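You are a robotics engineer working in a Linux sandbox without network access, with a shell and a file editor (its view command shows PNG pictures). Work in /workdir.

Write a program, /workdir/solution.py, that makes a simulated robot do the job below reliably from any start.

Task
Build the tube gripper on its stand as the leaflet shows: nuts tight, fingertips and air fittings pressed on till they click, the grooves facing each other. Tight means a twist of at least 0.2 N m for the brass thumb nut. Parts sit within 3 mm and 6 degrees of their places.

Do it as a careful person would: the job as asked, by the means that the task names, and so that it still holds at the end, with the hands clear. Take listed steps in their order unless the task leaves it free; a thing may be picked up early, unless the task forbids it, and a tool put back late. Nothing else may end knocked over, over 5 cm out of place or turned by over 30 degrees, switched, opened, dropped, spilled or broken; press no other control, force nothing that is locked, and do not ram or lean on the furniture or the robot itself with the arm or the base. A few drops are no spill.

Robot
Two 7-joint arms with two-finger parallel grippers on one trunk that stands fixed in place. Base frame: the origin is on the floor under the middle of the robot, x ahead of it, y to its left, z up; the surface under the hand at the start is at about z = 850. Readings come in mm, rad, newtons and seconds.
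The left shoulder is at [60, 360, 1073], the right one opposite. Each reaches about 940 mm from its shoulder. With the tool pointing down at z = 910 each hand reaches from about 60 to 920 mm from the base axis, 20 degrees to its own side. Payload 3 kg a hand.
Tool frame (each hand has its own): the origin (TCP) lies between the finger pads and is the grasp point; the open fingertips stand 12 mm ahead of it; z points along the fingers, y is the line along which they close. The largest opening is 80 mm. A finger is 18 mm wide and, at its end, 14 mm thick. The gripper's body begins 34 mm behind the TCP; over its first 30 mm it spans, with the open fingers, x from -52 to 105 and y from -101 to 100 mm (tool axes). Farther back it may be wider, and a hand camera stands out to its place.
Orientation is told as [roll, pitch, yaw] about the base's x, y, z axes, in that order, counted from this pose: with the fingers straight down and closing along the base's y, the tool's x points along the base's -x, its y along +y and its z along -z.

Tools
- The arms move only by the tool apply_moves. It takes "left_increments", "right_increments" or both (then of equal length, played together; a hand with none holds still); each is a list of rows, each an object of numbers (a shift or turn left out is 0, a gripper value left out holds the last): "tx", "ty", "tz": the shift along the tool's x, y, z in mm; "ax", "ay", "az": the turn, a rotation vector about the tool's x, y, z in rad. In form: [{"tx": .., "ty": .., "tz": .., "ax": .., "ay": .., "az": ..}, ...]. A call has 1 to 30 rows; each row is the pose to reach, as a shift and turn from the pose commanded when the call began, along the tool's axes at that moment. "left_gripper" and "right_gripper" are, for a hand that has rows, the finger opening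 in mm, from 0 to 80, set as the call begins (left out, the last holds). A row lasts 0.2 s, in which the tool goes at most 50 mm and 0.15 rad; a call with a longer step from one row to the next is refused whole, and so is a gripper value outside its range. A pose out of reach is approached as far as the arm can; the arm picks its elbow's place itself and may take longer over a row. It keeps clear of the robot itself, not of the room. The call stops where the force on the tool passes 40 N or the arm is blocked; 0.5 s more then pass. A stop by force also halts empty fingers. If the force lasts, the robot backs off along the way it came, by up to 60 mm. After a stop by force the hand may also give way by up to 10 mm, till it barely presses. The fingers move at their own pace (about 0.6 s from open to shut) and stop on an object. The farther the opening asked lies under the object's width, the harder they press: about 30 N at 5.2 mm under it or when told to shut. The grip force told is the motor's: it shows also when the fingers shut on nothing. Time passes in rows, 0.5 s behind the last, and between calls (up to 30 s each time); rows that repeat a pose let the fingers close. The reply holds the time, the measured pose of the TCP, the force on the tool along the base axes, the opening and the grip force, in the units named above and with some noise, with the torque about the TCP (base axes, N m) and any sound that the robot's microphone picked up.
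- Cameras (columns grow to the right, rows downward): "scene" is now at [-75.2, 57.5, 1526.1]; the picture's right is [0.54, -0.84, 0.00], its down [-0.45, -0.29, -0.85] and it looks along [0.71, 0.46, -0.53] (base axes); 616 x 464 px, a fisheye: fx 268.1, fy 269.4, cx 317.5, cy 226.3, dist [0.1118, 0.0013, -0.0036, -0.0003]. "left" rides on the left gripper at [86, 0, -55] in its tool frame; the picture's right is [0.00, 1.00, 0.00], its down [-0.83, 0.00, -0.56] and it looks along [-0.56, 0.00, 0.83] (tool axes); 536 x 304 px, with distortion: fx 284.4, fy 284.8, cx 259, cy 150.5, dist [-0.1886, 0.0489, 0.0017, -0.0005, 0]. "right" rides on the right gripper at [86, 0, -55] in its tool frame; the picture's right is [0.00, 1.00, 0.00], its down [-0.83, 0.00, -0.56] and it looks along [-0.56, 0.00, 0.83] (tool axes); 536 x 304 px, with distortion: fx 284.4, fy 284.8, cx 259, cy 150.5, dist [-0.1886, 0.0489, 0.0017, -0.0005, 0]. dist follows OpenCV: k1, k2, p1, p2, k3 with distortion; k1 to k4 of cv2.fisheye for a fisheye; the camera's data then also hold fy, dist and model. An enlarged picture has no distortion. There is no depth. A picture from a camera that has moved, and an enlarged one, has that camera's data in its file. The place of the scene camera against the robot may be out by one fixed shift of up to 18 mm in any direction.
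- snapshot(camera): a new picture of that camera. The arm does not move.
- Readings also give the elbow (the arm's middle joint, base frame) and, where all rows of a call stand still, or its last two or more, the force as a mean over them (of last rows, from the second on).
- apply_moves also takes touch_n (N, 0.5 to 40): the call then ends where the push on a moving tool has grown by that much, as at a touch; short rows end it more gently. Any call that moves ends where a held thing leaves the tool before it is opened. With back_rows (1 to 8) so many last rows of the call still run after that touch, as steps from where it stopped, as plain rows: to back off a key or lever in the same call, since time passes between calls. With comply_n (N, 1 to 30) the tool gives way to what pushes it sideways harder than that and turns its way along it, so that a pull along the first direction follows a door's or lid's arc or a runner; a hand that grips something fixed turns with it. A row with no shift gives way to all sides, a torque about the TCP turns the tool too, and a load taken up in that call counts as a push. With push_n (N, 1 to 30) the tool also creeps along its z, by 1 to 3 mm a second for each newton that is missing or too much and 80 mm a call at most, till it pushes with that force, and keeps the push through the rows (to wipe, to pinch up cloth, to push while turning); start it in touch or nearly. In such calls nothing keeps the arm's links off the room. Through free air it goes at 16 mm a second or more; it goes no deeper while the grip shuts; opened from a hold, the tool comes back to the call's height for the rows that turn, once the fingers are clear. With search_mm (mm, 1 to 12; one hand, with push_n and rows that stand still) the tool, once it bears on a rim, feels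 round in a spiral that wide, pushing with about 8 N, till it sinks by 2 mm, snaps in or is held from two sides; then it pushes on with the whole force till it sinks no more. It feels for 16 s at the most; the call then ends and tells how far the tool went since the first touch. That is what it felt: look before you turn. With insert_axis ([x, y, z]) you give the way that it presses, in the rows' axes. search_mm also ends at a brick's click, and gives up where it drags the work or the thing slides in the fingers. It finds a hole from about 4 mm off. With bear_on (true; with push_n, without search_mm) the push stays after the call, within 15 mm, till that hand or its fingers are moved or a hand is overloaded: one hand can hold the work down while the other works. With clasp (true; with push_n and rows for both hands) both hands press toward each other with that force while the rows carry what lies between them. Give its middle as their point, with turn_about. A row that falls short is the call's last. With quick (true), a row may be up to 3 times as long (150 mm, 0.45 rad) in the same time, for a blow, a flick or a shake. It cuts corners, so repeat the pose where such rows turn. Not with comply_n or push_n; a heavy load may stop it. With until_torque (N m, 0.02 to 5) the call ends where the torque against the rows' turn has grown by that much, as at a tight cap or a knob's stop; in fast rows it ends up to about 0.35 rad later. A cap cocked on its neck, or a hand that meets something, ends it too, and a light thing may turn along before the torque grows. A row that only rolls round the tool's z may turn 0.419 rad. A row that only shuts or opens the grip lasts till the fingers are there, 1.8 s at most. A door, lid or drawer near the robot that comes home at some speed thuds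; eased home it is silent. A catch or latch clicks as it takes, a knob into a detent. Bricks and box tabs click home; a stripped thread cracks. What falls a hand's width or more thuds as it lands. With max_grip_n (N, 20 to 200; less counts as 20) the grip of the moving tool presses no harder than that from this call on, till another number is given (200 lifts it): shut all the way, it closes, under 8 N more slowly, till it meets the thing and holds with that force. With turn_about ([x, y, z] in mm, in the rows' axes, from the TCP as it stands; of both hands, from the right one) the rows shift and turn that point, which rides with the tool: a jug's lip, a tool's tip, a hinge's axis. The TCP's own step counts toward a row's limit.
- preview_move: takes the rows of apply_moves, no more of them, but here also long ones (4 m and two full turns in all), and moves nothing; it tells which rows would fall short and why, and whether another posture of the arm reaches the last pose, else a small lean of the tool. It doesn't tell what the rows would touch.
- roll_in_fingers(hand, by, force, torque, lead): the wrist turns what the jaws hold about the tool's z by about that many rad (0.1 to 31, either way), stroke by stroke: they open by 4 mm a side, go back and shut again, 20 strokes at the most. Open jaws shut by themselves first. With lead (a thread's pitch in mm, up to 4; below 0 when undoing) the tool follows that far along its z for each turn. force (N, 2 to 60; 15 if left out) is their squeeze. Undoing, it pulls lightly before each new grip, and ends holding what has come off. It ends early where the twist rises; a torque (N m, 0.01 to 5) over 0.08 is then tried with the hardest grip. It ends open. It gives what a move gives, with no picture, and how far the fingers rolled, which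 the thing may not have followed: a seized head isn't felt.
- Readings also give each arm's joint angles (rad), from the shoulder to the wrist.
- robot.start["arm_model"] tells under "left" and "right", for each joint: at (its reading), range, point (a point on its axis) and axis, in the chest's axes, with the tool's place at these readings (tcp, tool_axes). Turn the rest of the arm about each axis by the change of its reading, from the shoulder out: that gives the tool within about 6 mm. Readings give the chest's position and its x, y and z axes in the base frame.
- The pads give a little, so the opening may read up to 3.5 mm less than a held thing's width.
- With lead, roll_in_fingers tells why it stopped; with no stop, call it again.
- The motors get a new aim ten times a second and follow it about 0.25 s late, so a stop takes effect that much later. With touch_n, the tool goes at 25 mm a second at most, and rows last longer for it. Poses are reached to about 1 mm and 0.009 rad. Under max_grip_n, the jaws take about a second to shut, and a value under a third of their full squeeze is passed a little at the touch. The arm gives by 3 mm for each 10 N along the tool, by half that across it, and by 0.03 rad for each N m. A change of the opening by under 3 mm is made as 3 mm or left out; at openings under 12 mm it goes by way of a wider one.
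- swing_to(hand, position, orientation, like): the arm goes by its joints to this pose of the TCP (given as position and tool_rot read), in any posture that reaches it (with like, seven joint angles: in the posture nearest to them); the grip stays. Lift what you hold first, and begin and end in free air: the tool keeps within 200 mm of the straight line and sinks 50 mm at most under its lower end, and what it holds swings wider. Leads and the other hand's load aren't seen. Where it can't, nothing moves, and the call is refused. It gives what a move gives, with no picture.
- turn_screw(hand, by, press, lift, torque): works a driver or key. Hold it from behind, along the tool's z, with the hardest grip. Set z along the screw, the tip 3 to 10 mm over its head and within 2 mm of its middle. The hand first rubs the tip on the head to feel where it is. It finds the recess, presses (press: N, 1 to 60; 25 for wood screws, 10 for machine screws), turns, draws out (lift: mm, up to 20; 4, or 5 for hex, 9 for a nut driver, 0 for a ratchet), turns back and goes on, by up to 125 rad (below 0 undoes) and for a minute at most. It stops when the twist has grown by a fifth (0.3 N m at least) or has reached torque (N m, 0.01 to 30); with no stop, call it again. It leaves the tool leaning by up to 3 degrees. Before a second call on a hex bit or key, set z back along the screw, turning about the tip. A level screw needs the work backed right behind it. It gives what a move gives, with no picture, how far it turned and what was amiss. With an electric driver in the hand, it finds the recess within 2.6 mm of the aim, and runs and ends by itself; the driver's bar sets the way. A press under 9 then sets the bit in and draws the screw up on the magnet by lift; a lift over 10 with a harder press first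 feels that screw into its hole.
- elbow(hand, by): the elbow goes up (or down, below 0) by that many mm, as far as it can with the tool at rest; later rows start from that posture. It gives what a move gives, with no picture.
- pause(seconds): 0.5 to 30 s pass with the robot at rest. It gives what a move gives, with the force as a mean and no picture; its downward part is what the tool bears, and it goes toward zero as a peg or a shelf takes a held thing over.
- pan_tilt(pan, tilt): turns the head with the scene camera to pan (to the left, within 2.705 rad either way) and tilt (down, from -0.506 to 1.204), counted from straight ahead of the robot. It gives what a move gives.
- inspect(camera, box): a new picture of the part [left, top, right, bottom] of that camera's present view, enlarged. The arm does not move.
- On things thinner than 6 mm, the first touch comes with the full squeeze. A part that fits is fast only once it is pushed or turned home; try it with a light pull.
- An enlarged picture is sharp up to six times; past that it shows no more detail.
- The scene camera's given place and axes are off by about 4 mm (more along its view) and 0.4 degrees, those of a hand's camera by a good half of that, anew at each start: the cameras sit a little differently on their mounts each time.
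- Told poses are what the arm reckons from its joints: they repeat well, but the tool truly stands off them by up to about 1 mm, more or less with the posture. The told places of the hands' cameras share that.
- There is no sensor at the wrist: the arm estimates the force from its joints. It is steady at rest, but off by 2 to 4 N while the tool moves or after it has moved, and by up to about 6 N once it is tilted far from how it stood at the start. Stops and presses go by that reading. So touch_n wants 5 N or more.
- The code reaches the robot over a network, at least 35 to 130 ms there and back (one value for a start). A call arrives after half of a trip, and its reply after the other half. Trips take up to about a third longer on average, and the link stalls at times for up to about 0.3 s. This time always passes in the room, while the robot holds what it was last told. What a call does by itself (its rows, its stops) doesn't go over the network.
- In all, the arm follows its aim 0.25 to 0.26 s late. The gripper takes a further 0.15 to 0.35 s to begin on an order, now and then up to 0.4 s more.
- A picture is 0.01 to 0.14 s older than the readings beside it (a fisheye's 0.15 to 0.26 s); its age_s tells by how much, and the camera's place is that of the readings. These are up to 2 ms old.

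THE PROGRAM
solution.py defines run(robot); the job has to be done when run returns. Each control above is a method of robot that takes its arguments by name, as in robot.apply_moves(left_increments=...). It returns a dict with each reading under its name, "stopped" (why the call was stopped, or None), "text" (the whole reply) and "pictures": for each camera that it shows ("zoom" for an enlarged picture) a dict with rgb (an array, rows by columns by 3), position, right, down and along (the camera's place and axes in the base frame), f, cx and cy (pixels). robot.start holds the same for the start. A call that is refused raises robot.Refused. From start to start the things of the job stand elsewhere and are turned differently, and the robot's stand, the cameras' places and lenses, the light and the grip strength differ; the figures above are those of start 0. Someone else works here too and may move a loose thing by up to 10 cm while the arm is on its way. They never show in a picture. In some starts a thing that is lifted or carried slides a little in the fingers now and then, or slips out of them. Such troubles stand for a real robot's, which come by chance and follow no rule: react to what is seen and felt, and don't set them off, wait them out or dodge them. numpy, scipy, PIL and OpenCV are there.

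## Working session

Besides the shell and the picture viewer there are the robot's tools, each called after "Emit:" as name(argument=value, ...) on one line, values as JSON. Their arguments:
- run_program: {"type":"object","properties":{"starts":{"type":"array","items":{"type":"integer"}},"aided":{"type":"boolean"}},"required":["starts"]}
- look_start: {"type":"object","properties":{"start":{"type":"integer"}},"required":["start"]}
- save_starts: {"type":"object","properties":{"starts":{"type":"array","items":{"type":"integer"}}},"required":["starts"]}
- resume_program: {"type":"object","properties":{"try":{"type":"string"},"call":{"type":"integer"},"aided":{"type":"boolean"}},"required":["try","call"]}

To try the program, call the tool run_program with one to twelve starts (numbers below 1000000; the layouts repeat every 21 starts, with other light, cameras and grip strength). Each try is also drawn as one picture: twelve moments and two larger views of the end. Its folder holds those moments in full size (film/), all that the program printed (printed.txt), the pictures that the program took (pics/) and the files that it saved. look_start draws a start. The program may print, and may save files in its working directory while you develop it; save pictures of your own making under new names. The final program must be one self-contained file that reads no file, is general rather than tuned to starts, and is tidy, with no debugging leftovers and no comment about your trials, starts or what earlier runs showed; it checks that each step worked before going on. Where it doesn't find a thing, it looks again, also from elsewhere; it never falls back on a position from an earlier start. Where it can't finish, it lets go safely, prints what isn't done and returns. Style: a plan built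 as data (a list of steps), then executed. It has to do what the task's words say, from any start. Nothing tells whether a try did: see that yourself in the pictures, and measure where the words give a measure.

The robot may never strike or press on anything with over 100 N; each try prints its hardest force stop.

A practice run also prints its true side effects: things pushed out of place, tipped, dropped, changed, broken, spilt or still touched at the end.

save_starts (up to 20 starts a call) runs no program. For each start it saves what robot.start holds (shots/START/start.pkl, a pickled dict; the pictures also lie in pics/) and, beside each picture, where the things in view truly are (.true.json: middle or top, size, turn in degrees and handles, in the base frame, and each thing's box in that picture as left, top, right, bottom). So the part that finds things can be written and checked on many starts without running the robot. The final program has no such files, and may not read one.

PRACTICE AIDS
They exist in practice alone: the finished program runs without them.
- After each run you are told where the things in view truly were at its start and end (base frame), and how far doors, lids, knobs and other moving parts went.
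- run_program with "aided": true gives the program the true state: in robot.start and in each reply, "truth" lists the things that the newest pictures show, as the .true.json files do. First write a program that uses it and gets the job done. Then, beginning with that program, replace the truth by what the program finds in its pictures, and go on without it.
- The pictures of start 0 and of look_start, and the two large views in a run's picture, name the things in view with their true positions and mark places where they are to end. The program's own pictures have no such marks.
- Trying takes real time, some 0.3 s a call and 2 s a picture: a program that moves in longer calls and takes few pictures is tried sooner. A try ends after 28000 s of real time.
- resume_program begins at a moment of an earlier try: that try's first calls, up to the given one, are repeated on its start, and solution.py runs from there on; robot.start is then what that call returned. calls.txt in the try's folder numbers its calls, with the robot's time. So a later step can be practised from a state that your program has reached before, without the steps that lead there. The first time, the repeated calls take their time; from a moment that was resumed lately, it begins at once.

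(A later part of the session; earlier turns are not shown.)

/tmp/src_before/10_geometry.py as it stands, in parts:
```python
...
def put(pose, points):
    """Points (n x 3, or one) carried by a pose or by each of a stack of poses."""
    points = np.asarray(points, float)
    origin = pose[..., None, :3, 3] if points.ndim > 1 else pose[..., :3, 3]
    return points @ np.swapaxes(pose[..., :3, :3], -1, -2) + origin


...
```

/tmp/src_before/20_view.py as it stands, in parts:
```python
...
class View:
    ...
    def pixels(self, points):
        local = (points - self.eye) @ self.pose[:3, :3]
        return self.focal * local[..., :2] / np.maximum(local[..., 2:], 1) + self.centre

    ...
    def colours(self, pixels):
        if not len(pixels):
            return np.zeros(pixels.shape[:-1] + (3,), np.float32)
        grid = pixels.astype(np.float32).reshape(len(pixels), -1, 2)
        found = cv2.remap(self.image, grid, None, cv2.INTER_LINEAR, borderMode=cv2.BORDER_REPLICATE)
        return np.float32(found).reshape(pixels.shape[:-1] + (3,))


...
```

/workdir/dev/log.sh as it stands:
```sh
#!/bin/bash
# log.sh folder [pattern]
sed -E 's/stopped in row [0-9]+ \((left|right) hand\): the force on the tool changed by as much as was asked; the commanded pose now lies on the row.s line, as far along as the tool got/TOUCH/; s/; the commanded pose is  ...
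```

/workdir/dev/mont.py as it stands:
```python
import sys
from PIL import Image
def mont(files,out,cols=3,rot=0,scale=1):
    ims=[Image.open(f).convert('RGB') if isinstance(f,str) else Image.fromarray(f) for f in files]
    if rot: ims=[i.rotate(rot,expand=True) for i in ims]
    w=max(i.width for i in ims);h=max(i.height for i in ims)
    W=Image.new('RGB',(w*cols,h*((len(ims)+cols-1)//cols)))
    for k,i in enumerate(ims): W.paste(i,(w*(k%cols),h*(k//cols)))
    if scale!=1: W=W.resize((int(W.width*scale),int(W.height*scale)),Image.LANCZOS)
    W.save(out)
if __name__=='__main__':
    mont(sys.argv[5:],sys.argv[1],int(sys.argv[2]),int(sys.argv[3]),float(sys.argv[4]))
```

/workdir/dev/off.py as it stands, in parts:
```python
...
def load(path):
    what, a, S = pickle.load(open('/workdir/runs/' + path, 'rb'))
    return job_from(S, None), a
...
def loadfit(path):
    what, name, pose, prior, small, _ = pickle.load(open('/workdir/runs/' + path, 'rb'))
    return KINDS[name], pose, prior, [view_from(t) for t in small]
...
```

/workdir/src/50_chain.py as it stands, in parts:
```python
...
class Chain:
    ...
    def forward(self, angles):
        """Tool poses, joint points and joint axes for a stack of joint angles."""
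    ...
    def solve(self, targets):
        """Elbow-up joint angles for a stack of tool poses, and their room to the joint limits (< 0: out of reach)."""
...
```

```bash
cd /workdir; python dev/mont.py /tmp/m.png 2 0 1 runs/022_start2/fits/0183_in.jpg runs/022_start2/fits/0189_seat.jpg runs/022_start2/fits/0246_in.jpg runs/022_start2/fits/0308_in.jpg runs/022_start5/fits/0462_in.jpg runs/022_start5/fits/0248_seat.jpg; for s in 4 6; do echo "#### $s"; W=150 dev/log.sh 022_start$s | awk '/===== right air fitting/,0' | grep -vE "pregrasp|room|work 0.[6-9]|push|swung|descent None" | head -60; done
```

```text
#### 4
 123 145s ===== right air fitting
 123 145s likely air fitting [(0.59, [499.0, 44.0]), (0.18, [522.0, -319.0])]
 132 156s examine left air fitting 0.81 score 47 col 0.79 at [498.3 42.6 864.7] up [1. 0. -0.02] low 857.5
 132 156s NO MOVE
 139 173s touch left TOUCH [0.24 -0.79 -2.65] slant 0.0 heading -15.0 1.8
 140 176s dragged [-11.48 -27.72 0. ] None
 151 188s examine left air fitting 0.78 score 43 col 0.81 at [492.4 27.9 864.6] up [-1. 0. -0.02] low 857.4
 151 188s move left rest width 14 tcp in part [11.1 0. 9.6] pick [49. 166.] put [50. 180.] to [375. 0. 858.] up [1. 0. 0.] cpu 32 mem 194
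 163 205s in hand air fitting 0.77 score 45 col 0.47 at [389.3 -0.3 872.7] up [1. 0. 0.05] low 865.5 d [0.33 0.03 -0.57] [0. -2.7 -1.1] deg
 180 233s examine right air fitting 0.84 score 51 col 0.76 at [388.7 0.3 857.4] up [0.99 -0.15 -0.02] low 850.3
 180 233s move right rest width 14 tcp in part [-9. 0. 18.8] pick [6. -0.] put [5. 90.] to [389. -14. 858.] up [-1. -0. 0.] cpu 36 mem 194
 193 256s in hand air fitting 0.83 score 40 col 0.44 at [389.3 0.2 873.4] up [-1. 0. -0.] low 866.4 d [0.65 0.34 0.01] [-0.3 -0. -0.2] deg
 206 272s examine right air fitting 0.92 score 60 col 0.64 at [389.2 0. 858. ] up [1. -0. -0.02] low 850.8
 206 272s move right final width 14 tcp in part [-8.8 0. 24.8] pick [51. 90.] put [-40. 15.] to [573. 34. 883.] up [-0. -0. 1.] cpu 39 mem 194
 220 292s in hand air fitting 0.86 score 47 col 0.45 at [574.5 35.3 919. ] up [-0.02 0. 1. ] low 904.9 d [0.55 -0.17 0.2 ] [-0.3 0.7 0. ] deg
 224 297s lower TOUCH [-0.42 -0. 9.77] [-0.2, -0.5, 0.1]
 225 304s search [-1.82 0.5 1.07] | stopped in row 3 (right hand): it sank and bears again, or is held from two sides
 228 307s seat air fitting 0.85 score 40 col 0.31 at [573.5 35.2 900.1] up [-0. 0.01 1. ] low 886.1 d [0.03 -0.08 1.35] [0.3 -0.8 0. ] deg UNSURE
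 235 317s touch right TOUCH [0.31 0.72 -2.06] slant 0.0 heading 15.0 1.5
 244 327s SOUND heard: snap 'snap'
 245 329s ===== left air fitting
 245 329s likely air fitting [(0.18, [522.0, -319.0])]
 313 396s survey [594.1 52.38 858.99] -0.54 107811
 313 396s likely air fitting [(0.72, [523.0, -328.0]), (0.49, [567.0, 42.0])]
 325 412s examine right air fitting 0.91 score 58 col 0.72 at [522.5 -328.8 857.8] up [0.99 -0.16 -0.02] low 850.8
 325 412s move left rest width 14 tcp in part [9.2 0. 14.5] pick [44. -178.] put [45. 180.] to [375. 0. 858.] up [1. 0. 0.] cpu 54 mem 196
 343 449s in hand air fitting 0.76 score 35 col 0.47 at [387.5 -0.2 874.7] up [1. -0. -0.09] low 866.8 d [-2.01 0.28 1.8 ] [-0. 4.9 -0.3] deg
 360 477s examine right air fitting 0.83 score 50 col 0.78 at [388.7 -0.6 857.5] up [0.99 -0.15 -0.02] low 850.4
 360 477s move left final width 14 tcp in part [8.5 0. 21.1] pick [-21. 180.] put [70. 179.] to [574. 71. 885.] up [-0. 0. 1.] cpu 56 mem 196
 380 510s in hand air fitting 0.62 score 20 col 0.23 at [573.9 71.4 919. ] up [-0.01 0.01 1. ] low 904.9 d [0.49 -0.06 -0.24] [-0.7 -0.3 -0. ] deg UNS
 384 514s lower TOUCH [-0.2 0.06 11.86] [-0.9, 2.3, -0.6]
 385 523s search [-0.8 0.06 4.06] | stopped in row 3 (left hand): it sank and bears again, or is held from two sides
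 388 525s seat air fitting 0.75 score 38 col 0.03 at [574.4 70.9 899.2] up [-0.01 0.01 1. ] low 885.1 d [0.04 0.12 1.5 ] [0.6 -0.4 0. ] deg UNSURE
 395 538s touch left TOUCH [-0.75 0.68 -0.95] slant 0.0 heading -15.0 1.7
 403 547s SOUND heard: snap 'snap'
 404 549s ===== right jaw sensor
 404 549s likely jaw sensor [(0.8, [487.0, -163.0]), (0.44, [572.0, 363.0]), (0.44, [578.0, 363.0]), (0.29, [538.0, 85.0])]
 419 573s examine right jaw sensor 0.87 score 46 col 0.82 at [487.3 -162.8 880.9] up [-0. -0. 1.] low 859.3
 419 573s move right final width 13.7 tcp in part [-4. 0. 41.] pick [0. 20.] put [0. 29.] to [574. -1. 879.] up [-0. -0. 1.] cpu 61 mem 196
 433 594s in hand jaw sensor 0.86 score 51 col 0.79 at [574. -1.4 926.7] up [0.09 0. 1. ] low 904.9 d [0.35 -0.06 0.63] [2.7 -4.3 0. ] deg
 437 600s lower TOUCH [0. 0.07 1.38] [-1.5, -0.5, 0.5]
 440 602s seat jaw sensor 0.92 score 37 at [573.3 -1.2 900.2] up [0. -0.01 1. ] low 878.7 d [-0. -0.17 -0.3 ] [-0.1 0.4 -0. ] deg
 440 602s ===== left jaw sensor
 440 602s likely jaw sensor [(0.44, [572.0, 363.0]), (0.44, [578.0, 363.0]), (0.29, [538.0, 85.0]), (0.25, [697.0, -225.0])]
 453 624s examine left jaw sensor 0.35 score -6 col 0.02 at [559.8 351.1 859.5] up [1. 0.01 -0. ] low 852.6 UNSURE
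 461 635s likely jaw sensor [(0.43, [584.0, 362.0]), (0.42, [584.0, 362.0]), (0.12, [531.0, 442.0]), (0.29, [538.0, 85.0])]
 471 648s examine left jaw sensor 0.35 score -6 col 0.68 at [569.8 364.7 858.8] up [1. 0.01 0.07] low 851.3 UNSURE
 478 655s likely jaw sensor [(0.44, [580.0, 362.0]), (0.41, [607.0, 362.0]), (0.38, [600.0, 362.0]), (0.17, [512.0, 448.0])]
 488 667s examine left jaw sensor 0.32 score -8 col 0.14 at [627.2 360.2 867.4] up [0.76 0.08 -0.65] low 850.5 UNSURE
 495 676s likely jaw sensor [(0.05, [533.0, 437.0]), (0.29, [538.0, 85.0]), (0.25, [697.0, -225.0]), (0.18, [466.0, -68.0])]
 563 740s survey [594.39 52.14 858.99] -0.52 111495
 563 740s likely jaw sensor [(0.25, [599.0, 390.0]), (0.18, [542.0, 370.0]), (0.39, [538.0, 89.0]), (0.07, [627.0, 389.0])]
 576 761s examine left jaw sensor 0.83 score 46 at [534.7 89.5 875.6] up [-0.81 -0.04 0.58] low 859.0
 576 761s move right final width 13.7 tcp in part [8.2 0. 35.8] pick [11. -175.] put [65. 149.] to [575. 107. 879.] up [0. -0. 1.] cpu 88 mem 213
 596 795s in hand jaw sensor 0.96 score 39 col 0.93 at [575.3 105.9 925.2] up [-0.02 0.01 1. ] low 903.7 d [0.21 0.13 0.02] [-1. -0.5 -0. ] deg
 600 800s lower None [0.09 0.16 0.44] [-1.4, -1.4, 6.4]
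 603 804s seat jaw sensor 0.97 score 29 at [575.2 106.5 900.6] up [0. -0. 1.] low 879.1 d [0.13 0.15 0.4 ] [-0.2 0.2 -0. ] deg
The gripper is built.
#### 6
 124 151s ===== right air fitting
 124 151s likely air fitting [(0.68, [567.0, -156.0]), (0.35, [513.0, 131.0])]
 139 177s examine right air fitting 0.83 score 48 col 0.83 at [567.7 -154.7 866.2] up [0.99 -0.14 -0.01] low 859.2
 139 177s move left rest width 14 tcp in part [9.6 0. 20.4] pick [9. -87.] put [10. -135.] to [444. -10. 858.] up [1. 0. 0.] cpu 25 mem 180
 148 199s ASTRAY (array([567.72, -154.71, 866.03]),)
 162 225s examine right air fitting 0.15 score -28 col 0.01 at [581.2 -169.6 871.4] up [0.49 -0.22 0.84] low 858.1 UNSURE
 170 236s likely air fitting [(0.63, [568.0, -221.0]), (0.35, [513.0, 131.0])]
 180 250s examine right air fitting 0.87 score 54 col 0.84 at [567.8 -220. 866. ] up [-1. -0. -0.03] low 858.7
 180 250s move left rest width 28 tcp in part [-9. 7. 14.] pick [2. -0.] put [0. -45.] to [444. -10. 858.] up [-1. -0. 0.] cpu 33 mem 180
 195 281s in hand air fitting 0.85 score 50 col 0.72 at [454.5 -0.7 872.2] up [-1. 0. 0.02] low 865.1 d [0.04 -0.49 -0.77] [0.5 -0.5 -0.1] deg
 212 310s examine right air fitting 0.81 score 47 col 0.64 at [455.6 -3.1 858.3] up [-1. -0.01 -0.03] low 851.1
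 212 310s move left final width 14 tcp in part [8.5 0. 21.1] pick [-22. -134.] put [70. -180.] to [639. -59. 884.] up [-0. -0. 1.] cpu 36 mem 180
 232 344s in hand air fitting 0.80 score 39 col 0.29 at [639.7 -57. 916.9] up [-0.02 -0.01 1. ] low 902.9 d [0.09 -0.24 -0.46] [0.1 -1.1 -0. ] deg UNS
 236 350s lower TOUCH [0.31 -0.11 2.41] [3.6, -1.8, 4.4]
 239 353s seat air fitting 0.78 score 41 col 0.03 at [639.6 -57. 898.6] up [0.01 -0. 1. ] low 884.5 d [0.14 -0.02 0.77] [-0.8 0.2 -0. ] deg UNSURE
 246 366s touch left TOUCH [-0.14 -0.12 -0.86] slant 0.0 heading -15.0 1.4
 256 378s SOUND heard: snap 'snap'
 257 380s ===== left air fitting
 257 380s likely air fitting [(0.35, [513.0, 131.0])]
 325 451s survey [659.53 -38.73 859. ] 0.16 112187
 325 451s likely air fitting [(0.74, [510.0, 140.0]), (0.43, [631.0, -49.0])]
 336 471s examine left air fitting 0.81 score 47 col 0.78 at [510.8 139.3 857.1] up [1. 0. -0.02] low 849.9
 336 471s move left rest width 14 tcp in part [8.8 0. 13.7] pick [49. -174.] put [50. -135.] to [445. -10. 858.] up [1. 0. 0.] cpu 51 mem 214
 348 489s in hand air fitting 0.72 score 34 col 0.47 at [454.5 0.5 872. ] up [1. 0.01 0. ] low 865.0 d [0.13 0.23 -1. ] [0.1 -0.1 0.3] deg
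 365 518s examine right air fitting 0.83 score 49 col 0.64 at [455.4 -2.1 858.1] up [-1. -0.01 -0.03] low 850.9
 365 518s move left final width 14 tcp in part [8.5 0. 21.1] pick [-21. -134.] put [70. -180.] to [639. -21. 884.] up [-0. -0. 1.] cpu 54 mem 214
 385 553s in hand air fitting 0.67 score 25 col 0.35 at [639.7 -21.3 919.8] up [-0.02 0. 1. ] low 905.8 d [0.37 -0.85 -0.33] [0. -0.9 0. ] deg UNSURE
 389 559s lower stopped in row 6 (left hand): the arm was blocked (forearm on something outside) [1.02 -1.47 22.71] [3.6, -0.3, 1.6]
 390 562s search [-0.18 -1.47 11.41] | hardest press of base, trunk or arm so far: 56 N | stops so far: 2 | stopped in row 3 (left hand): the arm was 
 396 566s in hand air fitting 0.71 score 28 col 0.29 at [639.1 -22.5 919. ] up [-0. 0. 1.] low 905.0 d [0.13 -0.36 -0.33] [-0. -0. 0.] deg UNSURE
 400 572s lower stopped in row 7 (left hand): the arm was blocked (forearm on something outside) [-0.38 -0.8 6.82] [2.1, -1.4, 1.7]
 401 573s search [-0.48 -0.4 7.72] | hardest press of base, trunk or arm so far: 56 N | stops so far: 4 | stopped in row 3 (left hand): the arm was bl
 407 577s in hand air fitting 0.64 score 23 col 0.48 at [639.2 -21.6 920. ] up [0.01 -0.01 1. ] low 906.0 d [0.07 0.09 -0.3 ] [0.2 0.9 0. ] deg
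 411 582s lower stopped in row 5 (left hand): the arm was blocked (forearm on something outside) [-0.39 -0.12 7.96] [4.1, 0.7, 2.0]
 412 583s search [-0.49 -0.22 8.86] | hardest press of base, trunk or arm so far: 66 N | stops so far: 6 | stopped in row 3 (left hand): the arm was b
 412 583s PUT BACK
 416 590s in hand air fitting 0.69 score 26 col 0.55 at [455.9 -1.7 873.1] up [1. 0. 0.03] low 866.0 d [-0.26 -0.03 0.52] [2.3 -2.2 -0. ] deg
 433 618s examine right air fitting 0.86 score 52 col 0.56 at [453.3 -5.6 857.8] up [-1. 0.01 -0.02] low 850.6
 433 618s move right final width 14 tcp in part [8.5 0. 23.6] pick [-21. -134.] put [70. 165.] to [640. -22. 884.] up [-0. 0. 1.] cpu 58 mem 214
 447 638s in hand air fitting 0.50 score 9 col 0.35 at [640.9 -23.7 916.8] up [-0.02 0. 1. ] low 902.7 d [1.88 -0.43 -0.8 ] [-0.5 -1.7 0. ] deg UNSURE
 451 643s lower TOUCH [-0.33 0.53 4.26] [1.0, -8.8, -3.3]
 454 646s seat air fitting 0.70 score 32 col 0.09 at [639.4 -22.8 901.6] up [-0.01 0. 1. ] low 887.6 d [-0.08 0.17 4.04] [0.5 -0.2 -0. ] deg UNSURE
 462 660s touch right TOUCH [-0.34 0.01 -1. ] slant 0.0 heading 15.0 1.3
 471 671s SOUND heard: snap 'snap'
 472 673s ===== right jaw sensor
 472 673s likely jaw sensor [(0.66, [595.0, -350.0]), (0.38, [578.0, 6.0]), (0.37, [665.0, 271.0]), (0.24, [786.0, -115.0])]
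 482 687s examine right jaw sensor 0.85 score 44 col 0.82 at [593.7 -348.7 880.8] up [-0.01 -0.01 1. ] low 859.2
 482 687s move right final width 13.7 tcp in part [-3.1 0. 37.6] pick [10. -4.] put [10. 30.] to [640. -95. 879.] up [0. -0. 1.] cpu 63 mem 214
 496 710s in hand jaw sensor 0.84 score 48 col 0.93 at [639.8 -95.1 923.6] up [-0.06 0. 1. ] low 901.9 d [0.37 -0.23 -1.18] [-1.3 2.9 -0. ] deg
 500 715s lower TOUCH [-0.03 -0.49 13.07] [-0.1, 0.1, 1.7]
 501 718s search [-0.33 -0.39 -0.83] | hardest press of base, trunk or arm so far: 66 N | stops so far: 6 | stopped in row 3 (right hand): it sank and
 504 720s seat jaw sensor 0.91 score 37 at [639.4 -95.1 900.5] up [0.01 -0. 1. ] low 879.0 d [-0.05 -0.06 0.41] [-0.4 0.3 -0. ] deg
 504 720s ===== left jaw sensor
 504 720s likely jaw sensor [(0.38, [578.0, 6.0]), (0.37, [665.0, 271.0]), (0.24, [786.0, -115.0]), (0.17, [539.0, 252.0])]
 518 745s examine left jaw sensor 0.80 score 46 at [579.1 3.7 865.6] up [1. -0.01 0.05] low 858.6
 518 745s move left rest width 13.7 tcp in part [-9. 0. 32.] pick [-3. 8.] put [0. -45.] to [439. 15. 858.] up [-1. -0. 0.] cpu 68 mem 214
 531 766s in hand jaw sensor 0.82 score 33 col 0.85 at [455.5 -0. 871.7] up [-1. 0. -0.09] low 863.5 d [0.3 -0.1 -0.37] [3.9 3.8 0.1] deg
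 548 795s examine right jaw sensor 0.76 score 43 col 0.90 at [454.1 -2.4 857.9] up [1. -0. 0.04] low 851.0
 548 795s move right final width 13.7 tcp in part [9.8 0. 32.2] pick [-23. 135.] put [65. 150.] to [640. 13. 879.] up [-0. 0. 1.] cpu 70 mem 214
 562 814s in hand jaw sensor 0.88 score 37 col 0.92 at [640.2 13.6 924.8] up [0.01 -0.02 1. ] low 903.2 d [0.91 -0.04 -0.24] [0.9 0.3 -0. ] deg
```

View /tmp/m.png

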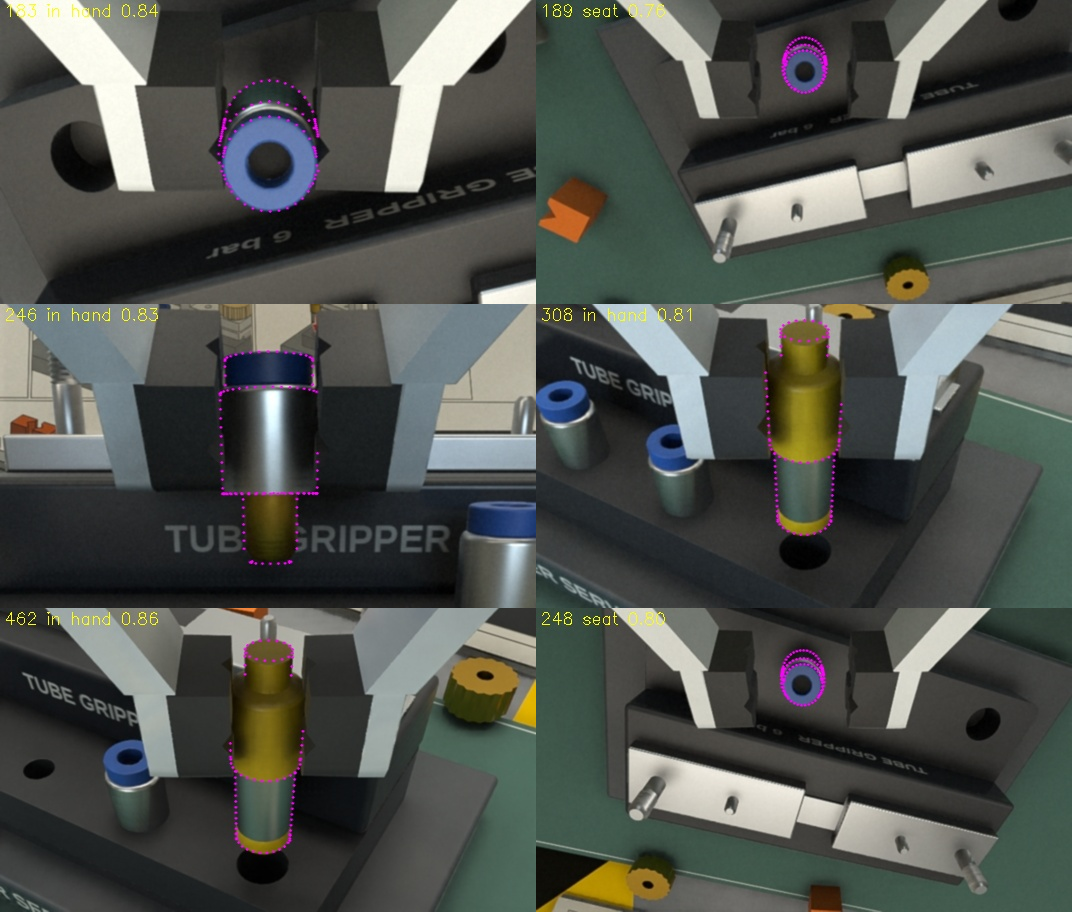

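```bash
cd /workdir; ls runs/022_start6/state runs/022_start6/film; sed -n 385,391p runs/022_start6/calls.txt | cut -c1-400; cat > dev/t13.py <<'EOF'
from off import *
import glob
for f in sorted(glob.glob('/workdir/runs/022_start[46]/state/*over.pkl')):
    job, (i, m, _, home) = load(f.split('runs/')[1]); arm = job.arms[m['arm']]
    if np.degrees(np.arccos(-home[2,2])) < 55: continue
    q = arm.joints; T, P, A = arm.chain.forward(q[None]); qs, room = arm.chain.solve(arm.pose[None])
    print(f[-40:], arm.side, 'tcp', arm.pose[:3,3], 'q', q, 'mine', qs[0]); print('   real', P[0][[3,5,6]].round().tolist(), 'mine', arm.chain.forward(qs)[1][0][[3,5,6]].round().tolist(), 'axis6', A[0][5])
k, pose, prior, views = loadfit('022_start2/fits/0183_in.pkl')
v = views[0]; c = v.colours(v.pixels(put(pose, k.shape.paints[-1][1]))); print(cv2.cvtColor(c[None]/255, cv2.COLOR_RGB2HSV))
k, pose, prior, views = loadfit('022_start6/fits/0239_seat.pkl')
v = views[0]; c = v.colours(v.pixels(put(pose, k.shape.paints[-1][1]))); print(cv2.cvtColor(c[None]/255, cv2.COLOR_RGB2HSV))
EOF
cd dev; python t13.py
```

```text
runs/022_start6/film:
00_0s.png
01_27s.png
02_72s.png
03_109s.png
04_141s.png
05_198s.png
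06_254s.png
07_358s.png
08_448s.png
09_559s.png
10_777s.png
11_832s.png

runs/022_start6/state:
0088_step.pkl
0120_over.pkl
0124_step.pkl
0235_over.pkl
0257_step.pkl
0388_over.pkl
0399_over.pkl
0410_over.pkl
0450_over.pkl
0472_step.pkl
0499_over.pkl
0504_step.pkl
0565_over.pkl
385 552.9 s inspect
386 554.1 s apply_moves
387 555.1 s apply_moves
388 556.1 s apply_moves
389 558.6 s apply_moves
390 561.7 s apply_moves
391 563.0 s apply_moves
kdir/runs/022_start4/state/0383_over.pkl left tcp [565.28  71.27 917.66] q [ 1.22  0.32 -0.58  2.34 -2.28  0.72 -0.29] mine [ 0.51  0.26  0.13  2.37 -2.3   0.86 -0.43]
   real [[159.0, 222.0, 1352.0], [400.0, 98.0, 1068.0], [472.0, 72.0, 952.0]] mine [[195.0, 272.0, 1357.0], [398.0, 109.0, 1064.0], [471.0, 72.0, 952.0]] axis6 [ 0.09 -0.96  0.27]
kdir/runs/022_start4/state/0599_over.pkl right tcp [568.04 109.91 933.49] q [ 0.91  0.66  0.08  1.66 -1.31  1.26 -0.87] mine [ 0.89  0.66  0.11  1.66 -1.32  1.28 -0.87]
   real [[213.0, -152.0, 1272.0], [394.0, 134.0, 1073.0], [491.0, 156.0, 976.0]] mine [[216.0, -154.0, 1273.0], [394.0, 134.0, 1074.0], [491.0, 156.0, 977.0]] axis6 [-0.61 -0.38 -0.7 ]
kdir/runs/022_start6/state/0235_over.pkl left tcp [630.49 -57.1  917.96] q [ 1.19  0.61 -0.51  1.89 -1.92  0.59 -0.54] mine [ 0.65  0.55  0.1   1.92 -2.06  0.83 -0.66]
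   real [[187.0, 152.0, 1290.0], [460.0, -13.0, 1060.0], [535.0, -59.0, 952.0]] mine [[242.0, 211.0, 1300.0], [459.0, -3.0, 1054.0], [536.0, -57.0, 952.0]] axis6 [ 0.18 -0.86  0.48]
kdir/runs/022_start6/state/0388_over.pkl left tcp [630.69 -20.41 917.1 ] q [ 1.8   1.36 -1.27  2.15 -0.02 -0.29 -1.67] mine [ 0.59  0.5   0.11  2.   -2.14  0.82 -0.6 ]
   real [[64.0, 36.0, 1114.0], [431.0, 66.0, 979.0], [535.0, -21.0, 951.0]] mine [[239.0, 228.0, 1312.0], [461.0, 29.0, 1056.0], [537.0, -21.0, 951.0]] axis6 [0.34 0.1  0.93]
kdir/runs/022_start6/state/0399_over.pkl left tcp [631.29 -21.9  917.52] q [ 1.8   1.36 -1.28  2.14 -0.05 -0.29 -1.65] mine [ 0.59  0.5   0.11  2.   -2.14  0.81 -0.6 ]
   real [[65.0, 36.0, 1114.0], [434.0, 67.0, 982.0], [536.0, -22.0, 952.0]] mine [[240.0, 228.0, 1312.0], [462.0, 29.0, 1056.0], [537.0, -21.0, 952.0]] axis6 [0.34 0.08 0.94]
kdir/runs/022_start6/state/0410_over.pkl left tcp [631.99 -22.13 917.64] q [ 1.81  1.4  -1.29  2.14 -0.05 -0.29 -1.62] mine [ 0.6   0.5   0.11  2.   -2.15  0.83 -0.6 ]
   real [[62.0, 35.0, 1106.0], [433.0, 65.0, 981.0], [536.0, -23.0, 951.0]] mine [[240.0, 227.0, 1311.0], [460.0, 27.0, 1054.0], [537.0, -22.0, 950.0]] axis6 [0.32 0.05 0.94]
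kdir/runs/022_start6/state/0450_over.pkl right tcp [630.24 -20.86 921.06] q [ 0.45  0.49  0.28  2.04 -1.94  1.03 -0.68] mine [ 0.61  0.48  0.1   2.03 -1.89  0.97 -0.66]
   real [[247.0, -245.0, 1315.0], [449.0, -31.0, 1055.0], [538.0, 3.0, 954.0]] mine [[233.0, -229.0, 1316.0], [451.0, -30.0, 1057.0], [539.0, 3.0, 955.0]] axis6 [-0.4  -0.7  -0.59]
kdir/runs/022_start6/state/0565_over.pkl right tcp [629.88  18.01 928.92] q [ 0.57  0.6   0.27  1.81 -1.55  1.22 -0.84] mine [ 0.72  0.58  0.09  1.81 -1.48  1.14 -0.84]
   real [[253.0, -210.0, 1289.0], [454.0, 45.0, 1067.0], [550.0, 64.0, 969.0]] mine [[237.0, -194.0, 1292.0], [455.0, 44.0, 1068.0], [551.0, 64.0, 970.0]] axis6 [-0.6  -0.44 -0.67]
[[[221.67   0.42   0.68]
  [221.1    0.41   0.69]
  [221.6    0.42   0.7 ]
  [219.74   0.43   0.7 ]
  [220.26   0.42   0.7 ]
  [220.8    0.42   0.69]
  [220.8    0.43   0.69]
  [220.54   0.42   0.69]]]
[[[221.61   0.41   0.59]
  [222.     0.39   0.6 ]
  [221.69   0.39   0.6 ]
  [222.3    0.39   0.61]
  [220.95   0.42   0.59]
  [221.69   0.4    0.58]
  [221.38   0.39   0.58]
  [221.31   0.41   0.58]]]
```

View /workdir/runs/022_start6/film.png

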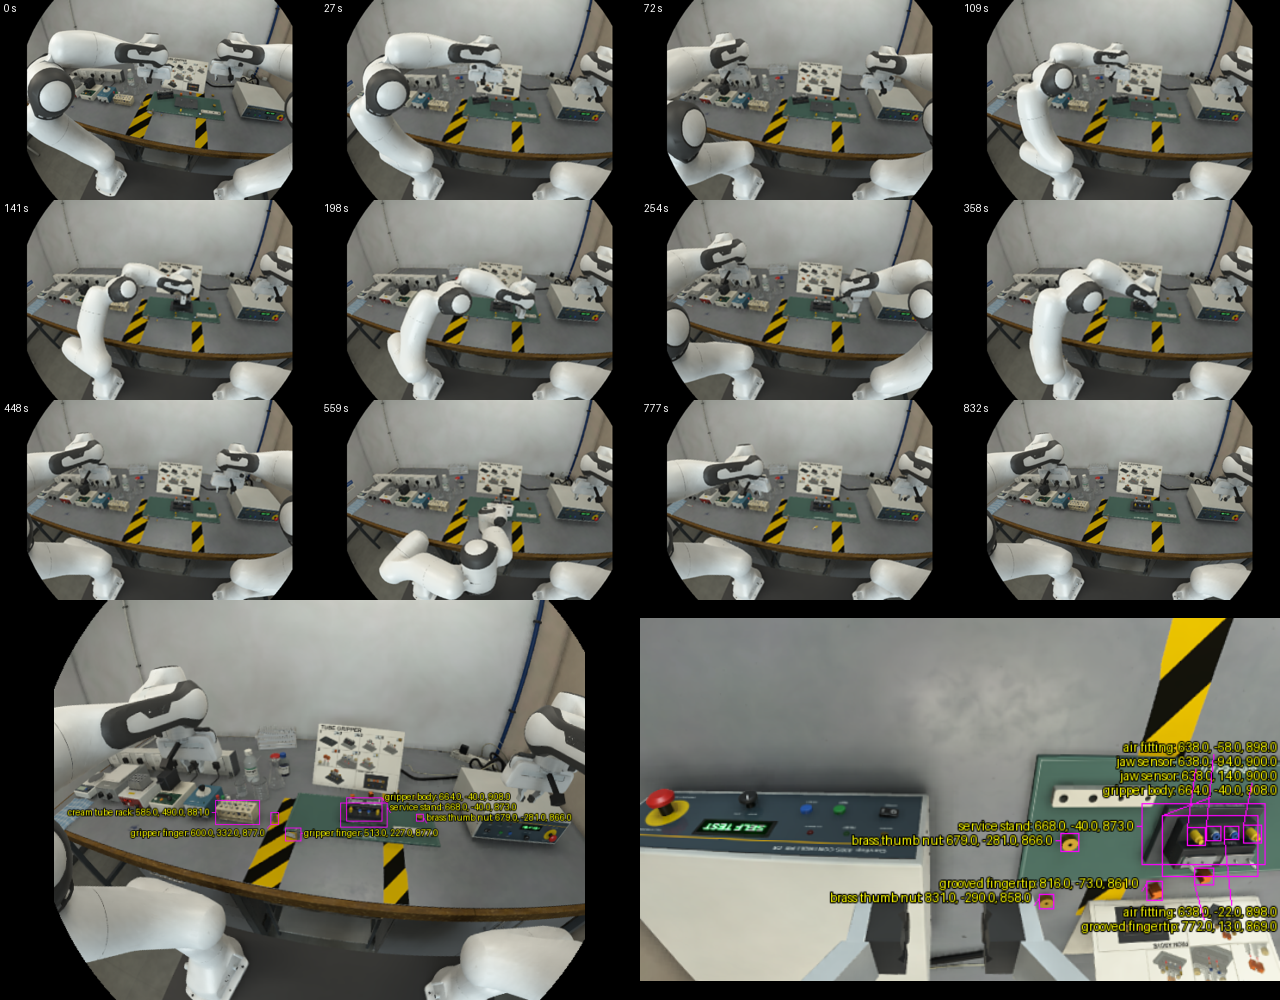

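```bash
cd /workdir; cat dev/when.py dev/pic.py; cd dev; python when.py 022_start4 517 87 892 yellow | tr '\n' ';' | cut -c1-2500; echo; python when.py 022_start6 553 -1 892 yellow | tr '\n' ';' | cut -c1-2500
```

```text
"""when.py folder x y z colour: does that point show that colour, picture by picture"""
exec(open('/workdir/dev/off.py').read())
import glob, json
run = '/workdir/runs/' + sys.argv[1]; p = np.array(sys.argv[2:5], float)
calls = [l.split() for l in open(run + '/calls.txt')]
shots = [int(c[0]) for c in calls if c[-1] == 'inspect']
files = sorted(glob.glob(run + '/pics/*_zoom.json'), key=lambda f: int(os.path.basename(f).split('_')[0]))
print(len(shots), len(files)); out = []
for n, f in zip(shots, files):
    d = json.load(open(f)); R = np.array([d['right'], d['down'], d['along']]); l = R @ (p - d['position'])
    u = d['f'] * l[:2] / l[2] + (d['cx'], d['cy'])
    if l[2] < 30 or not (12 < u[0] < 524 and 12 < u[1] < 292) or d['along'][2] > -0.3: continue
    im = cv2.imread(f[:-4] + 'png')[..., ::-1]; r = max(2, int(d['f'] * 5 / l[2])); x, y = u.astype(int)
    out.append('%d:%d' % (n, 9.99 * coloured(im[max(y - r, 0):y + r, max(x - r, 0):x + r], sys.argv[5]).mean()))
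print(' '.join(out))
"""pic.py folder x y z call...: montage of those calls' pictures with the point marked"""
import sys, glob, os, json, cv2, numpy as np
from mont import mont
run = '/workdir/runs/' + sys.argv[1]; p = np.array(sys.argv[2:5], float)
shots = [int(l.split()[0]) for l in open(run + '/calls.txt') if l.split()[-1] == 'inspect']
files = dict(zip(shots, sorted(glob.glob(run + '/pics/*_zoom.json'), key=lambda f: int(os.path.basename(f).split('_')[0]))))
ims = []
for n in sys.argv[5:]:
    f = files[min(files, key=lambda k: abs(k - int(n)))]; d = json.load(open(f)); l = np.array([d['right'], d['down'], d['along']]) @ (p - d['position'])
    im = cv2.imread(f[:-4] + 'png')[..., ::-1].copy(); u = d['f'] * l[:2] / l[2] + (d['cx'], d['cy'])
    cv2.circle(im, tuple(np.clip(u, -999, 999).astype(int).tolist()), 8, (255, 0, 255), 1); im = im[::-1, ::-1].copy(); cv2.putText(im, n, (4, 20), 0, .7, (255, 0, 255), 2); ims.append(im)
mont(ims, '/tmp/m.png', 3, 0, float(os.environ.get('S', .85)))
213 213;21:9 23:9 25:9 28:9 29:9 31:9 32:9 34:9 55:9 57:9 59:9 62:9 63:9 65:9 66:9 68:9 83:9 84:9 86:9 88:9 90:9 94:9 96:9 98:9 114:0 116:0 123:0 126:0 128:0 130:0 132:0 145:0 147:0 149:0 256:0 258:0 260:0 263:0 264:0 266:0 267:0 269:0 286:0 290:0 292:0 294:0 297:0 298:0 300:0 301:0 303:2 498:0 502:0 504:0 506:0 508:0 511:0 512:0 514:0 515:0 517:2 540:0 542:0 544:0 547:0 548:0 550:0 551:0 553:0 569:0 570:0 572:0 574:0 576:0 585:0;

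175 175;21:4 23:6 25:4 28:5 31:6 34:6 55:8 57:9 59:9 62:8 65:8 68:8 81:8 82:8 84:8 86:7 88:9 97:9 99:9 115:0 124:0 166:0 168:1 170:0 206:1 208:0 267:0 269:0 271:0 274:0 277:0 280:0 297:0 302:0 304:0 306:0 309:1 312:5 315:0 359:1 361:0 363:0 511:0 512:0 514:0 516:0 518:0 522:0 542:0 544:0;
```

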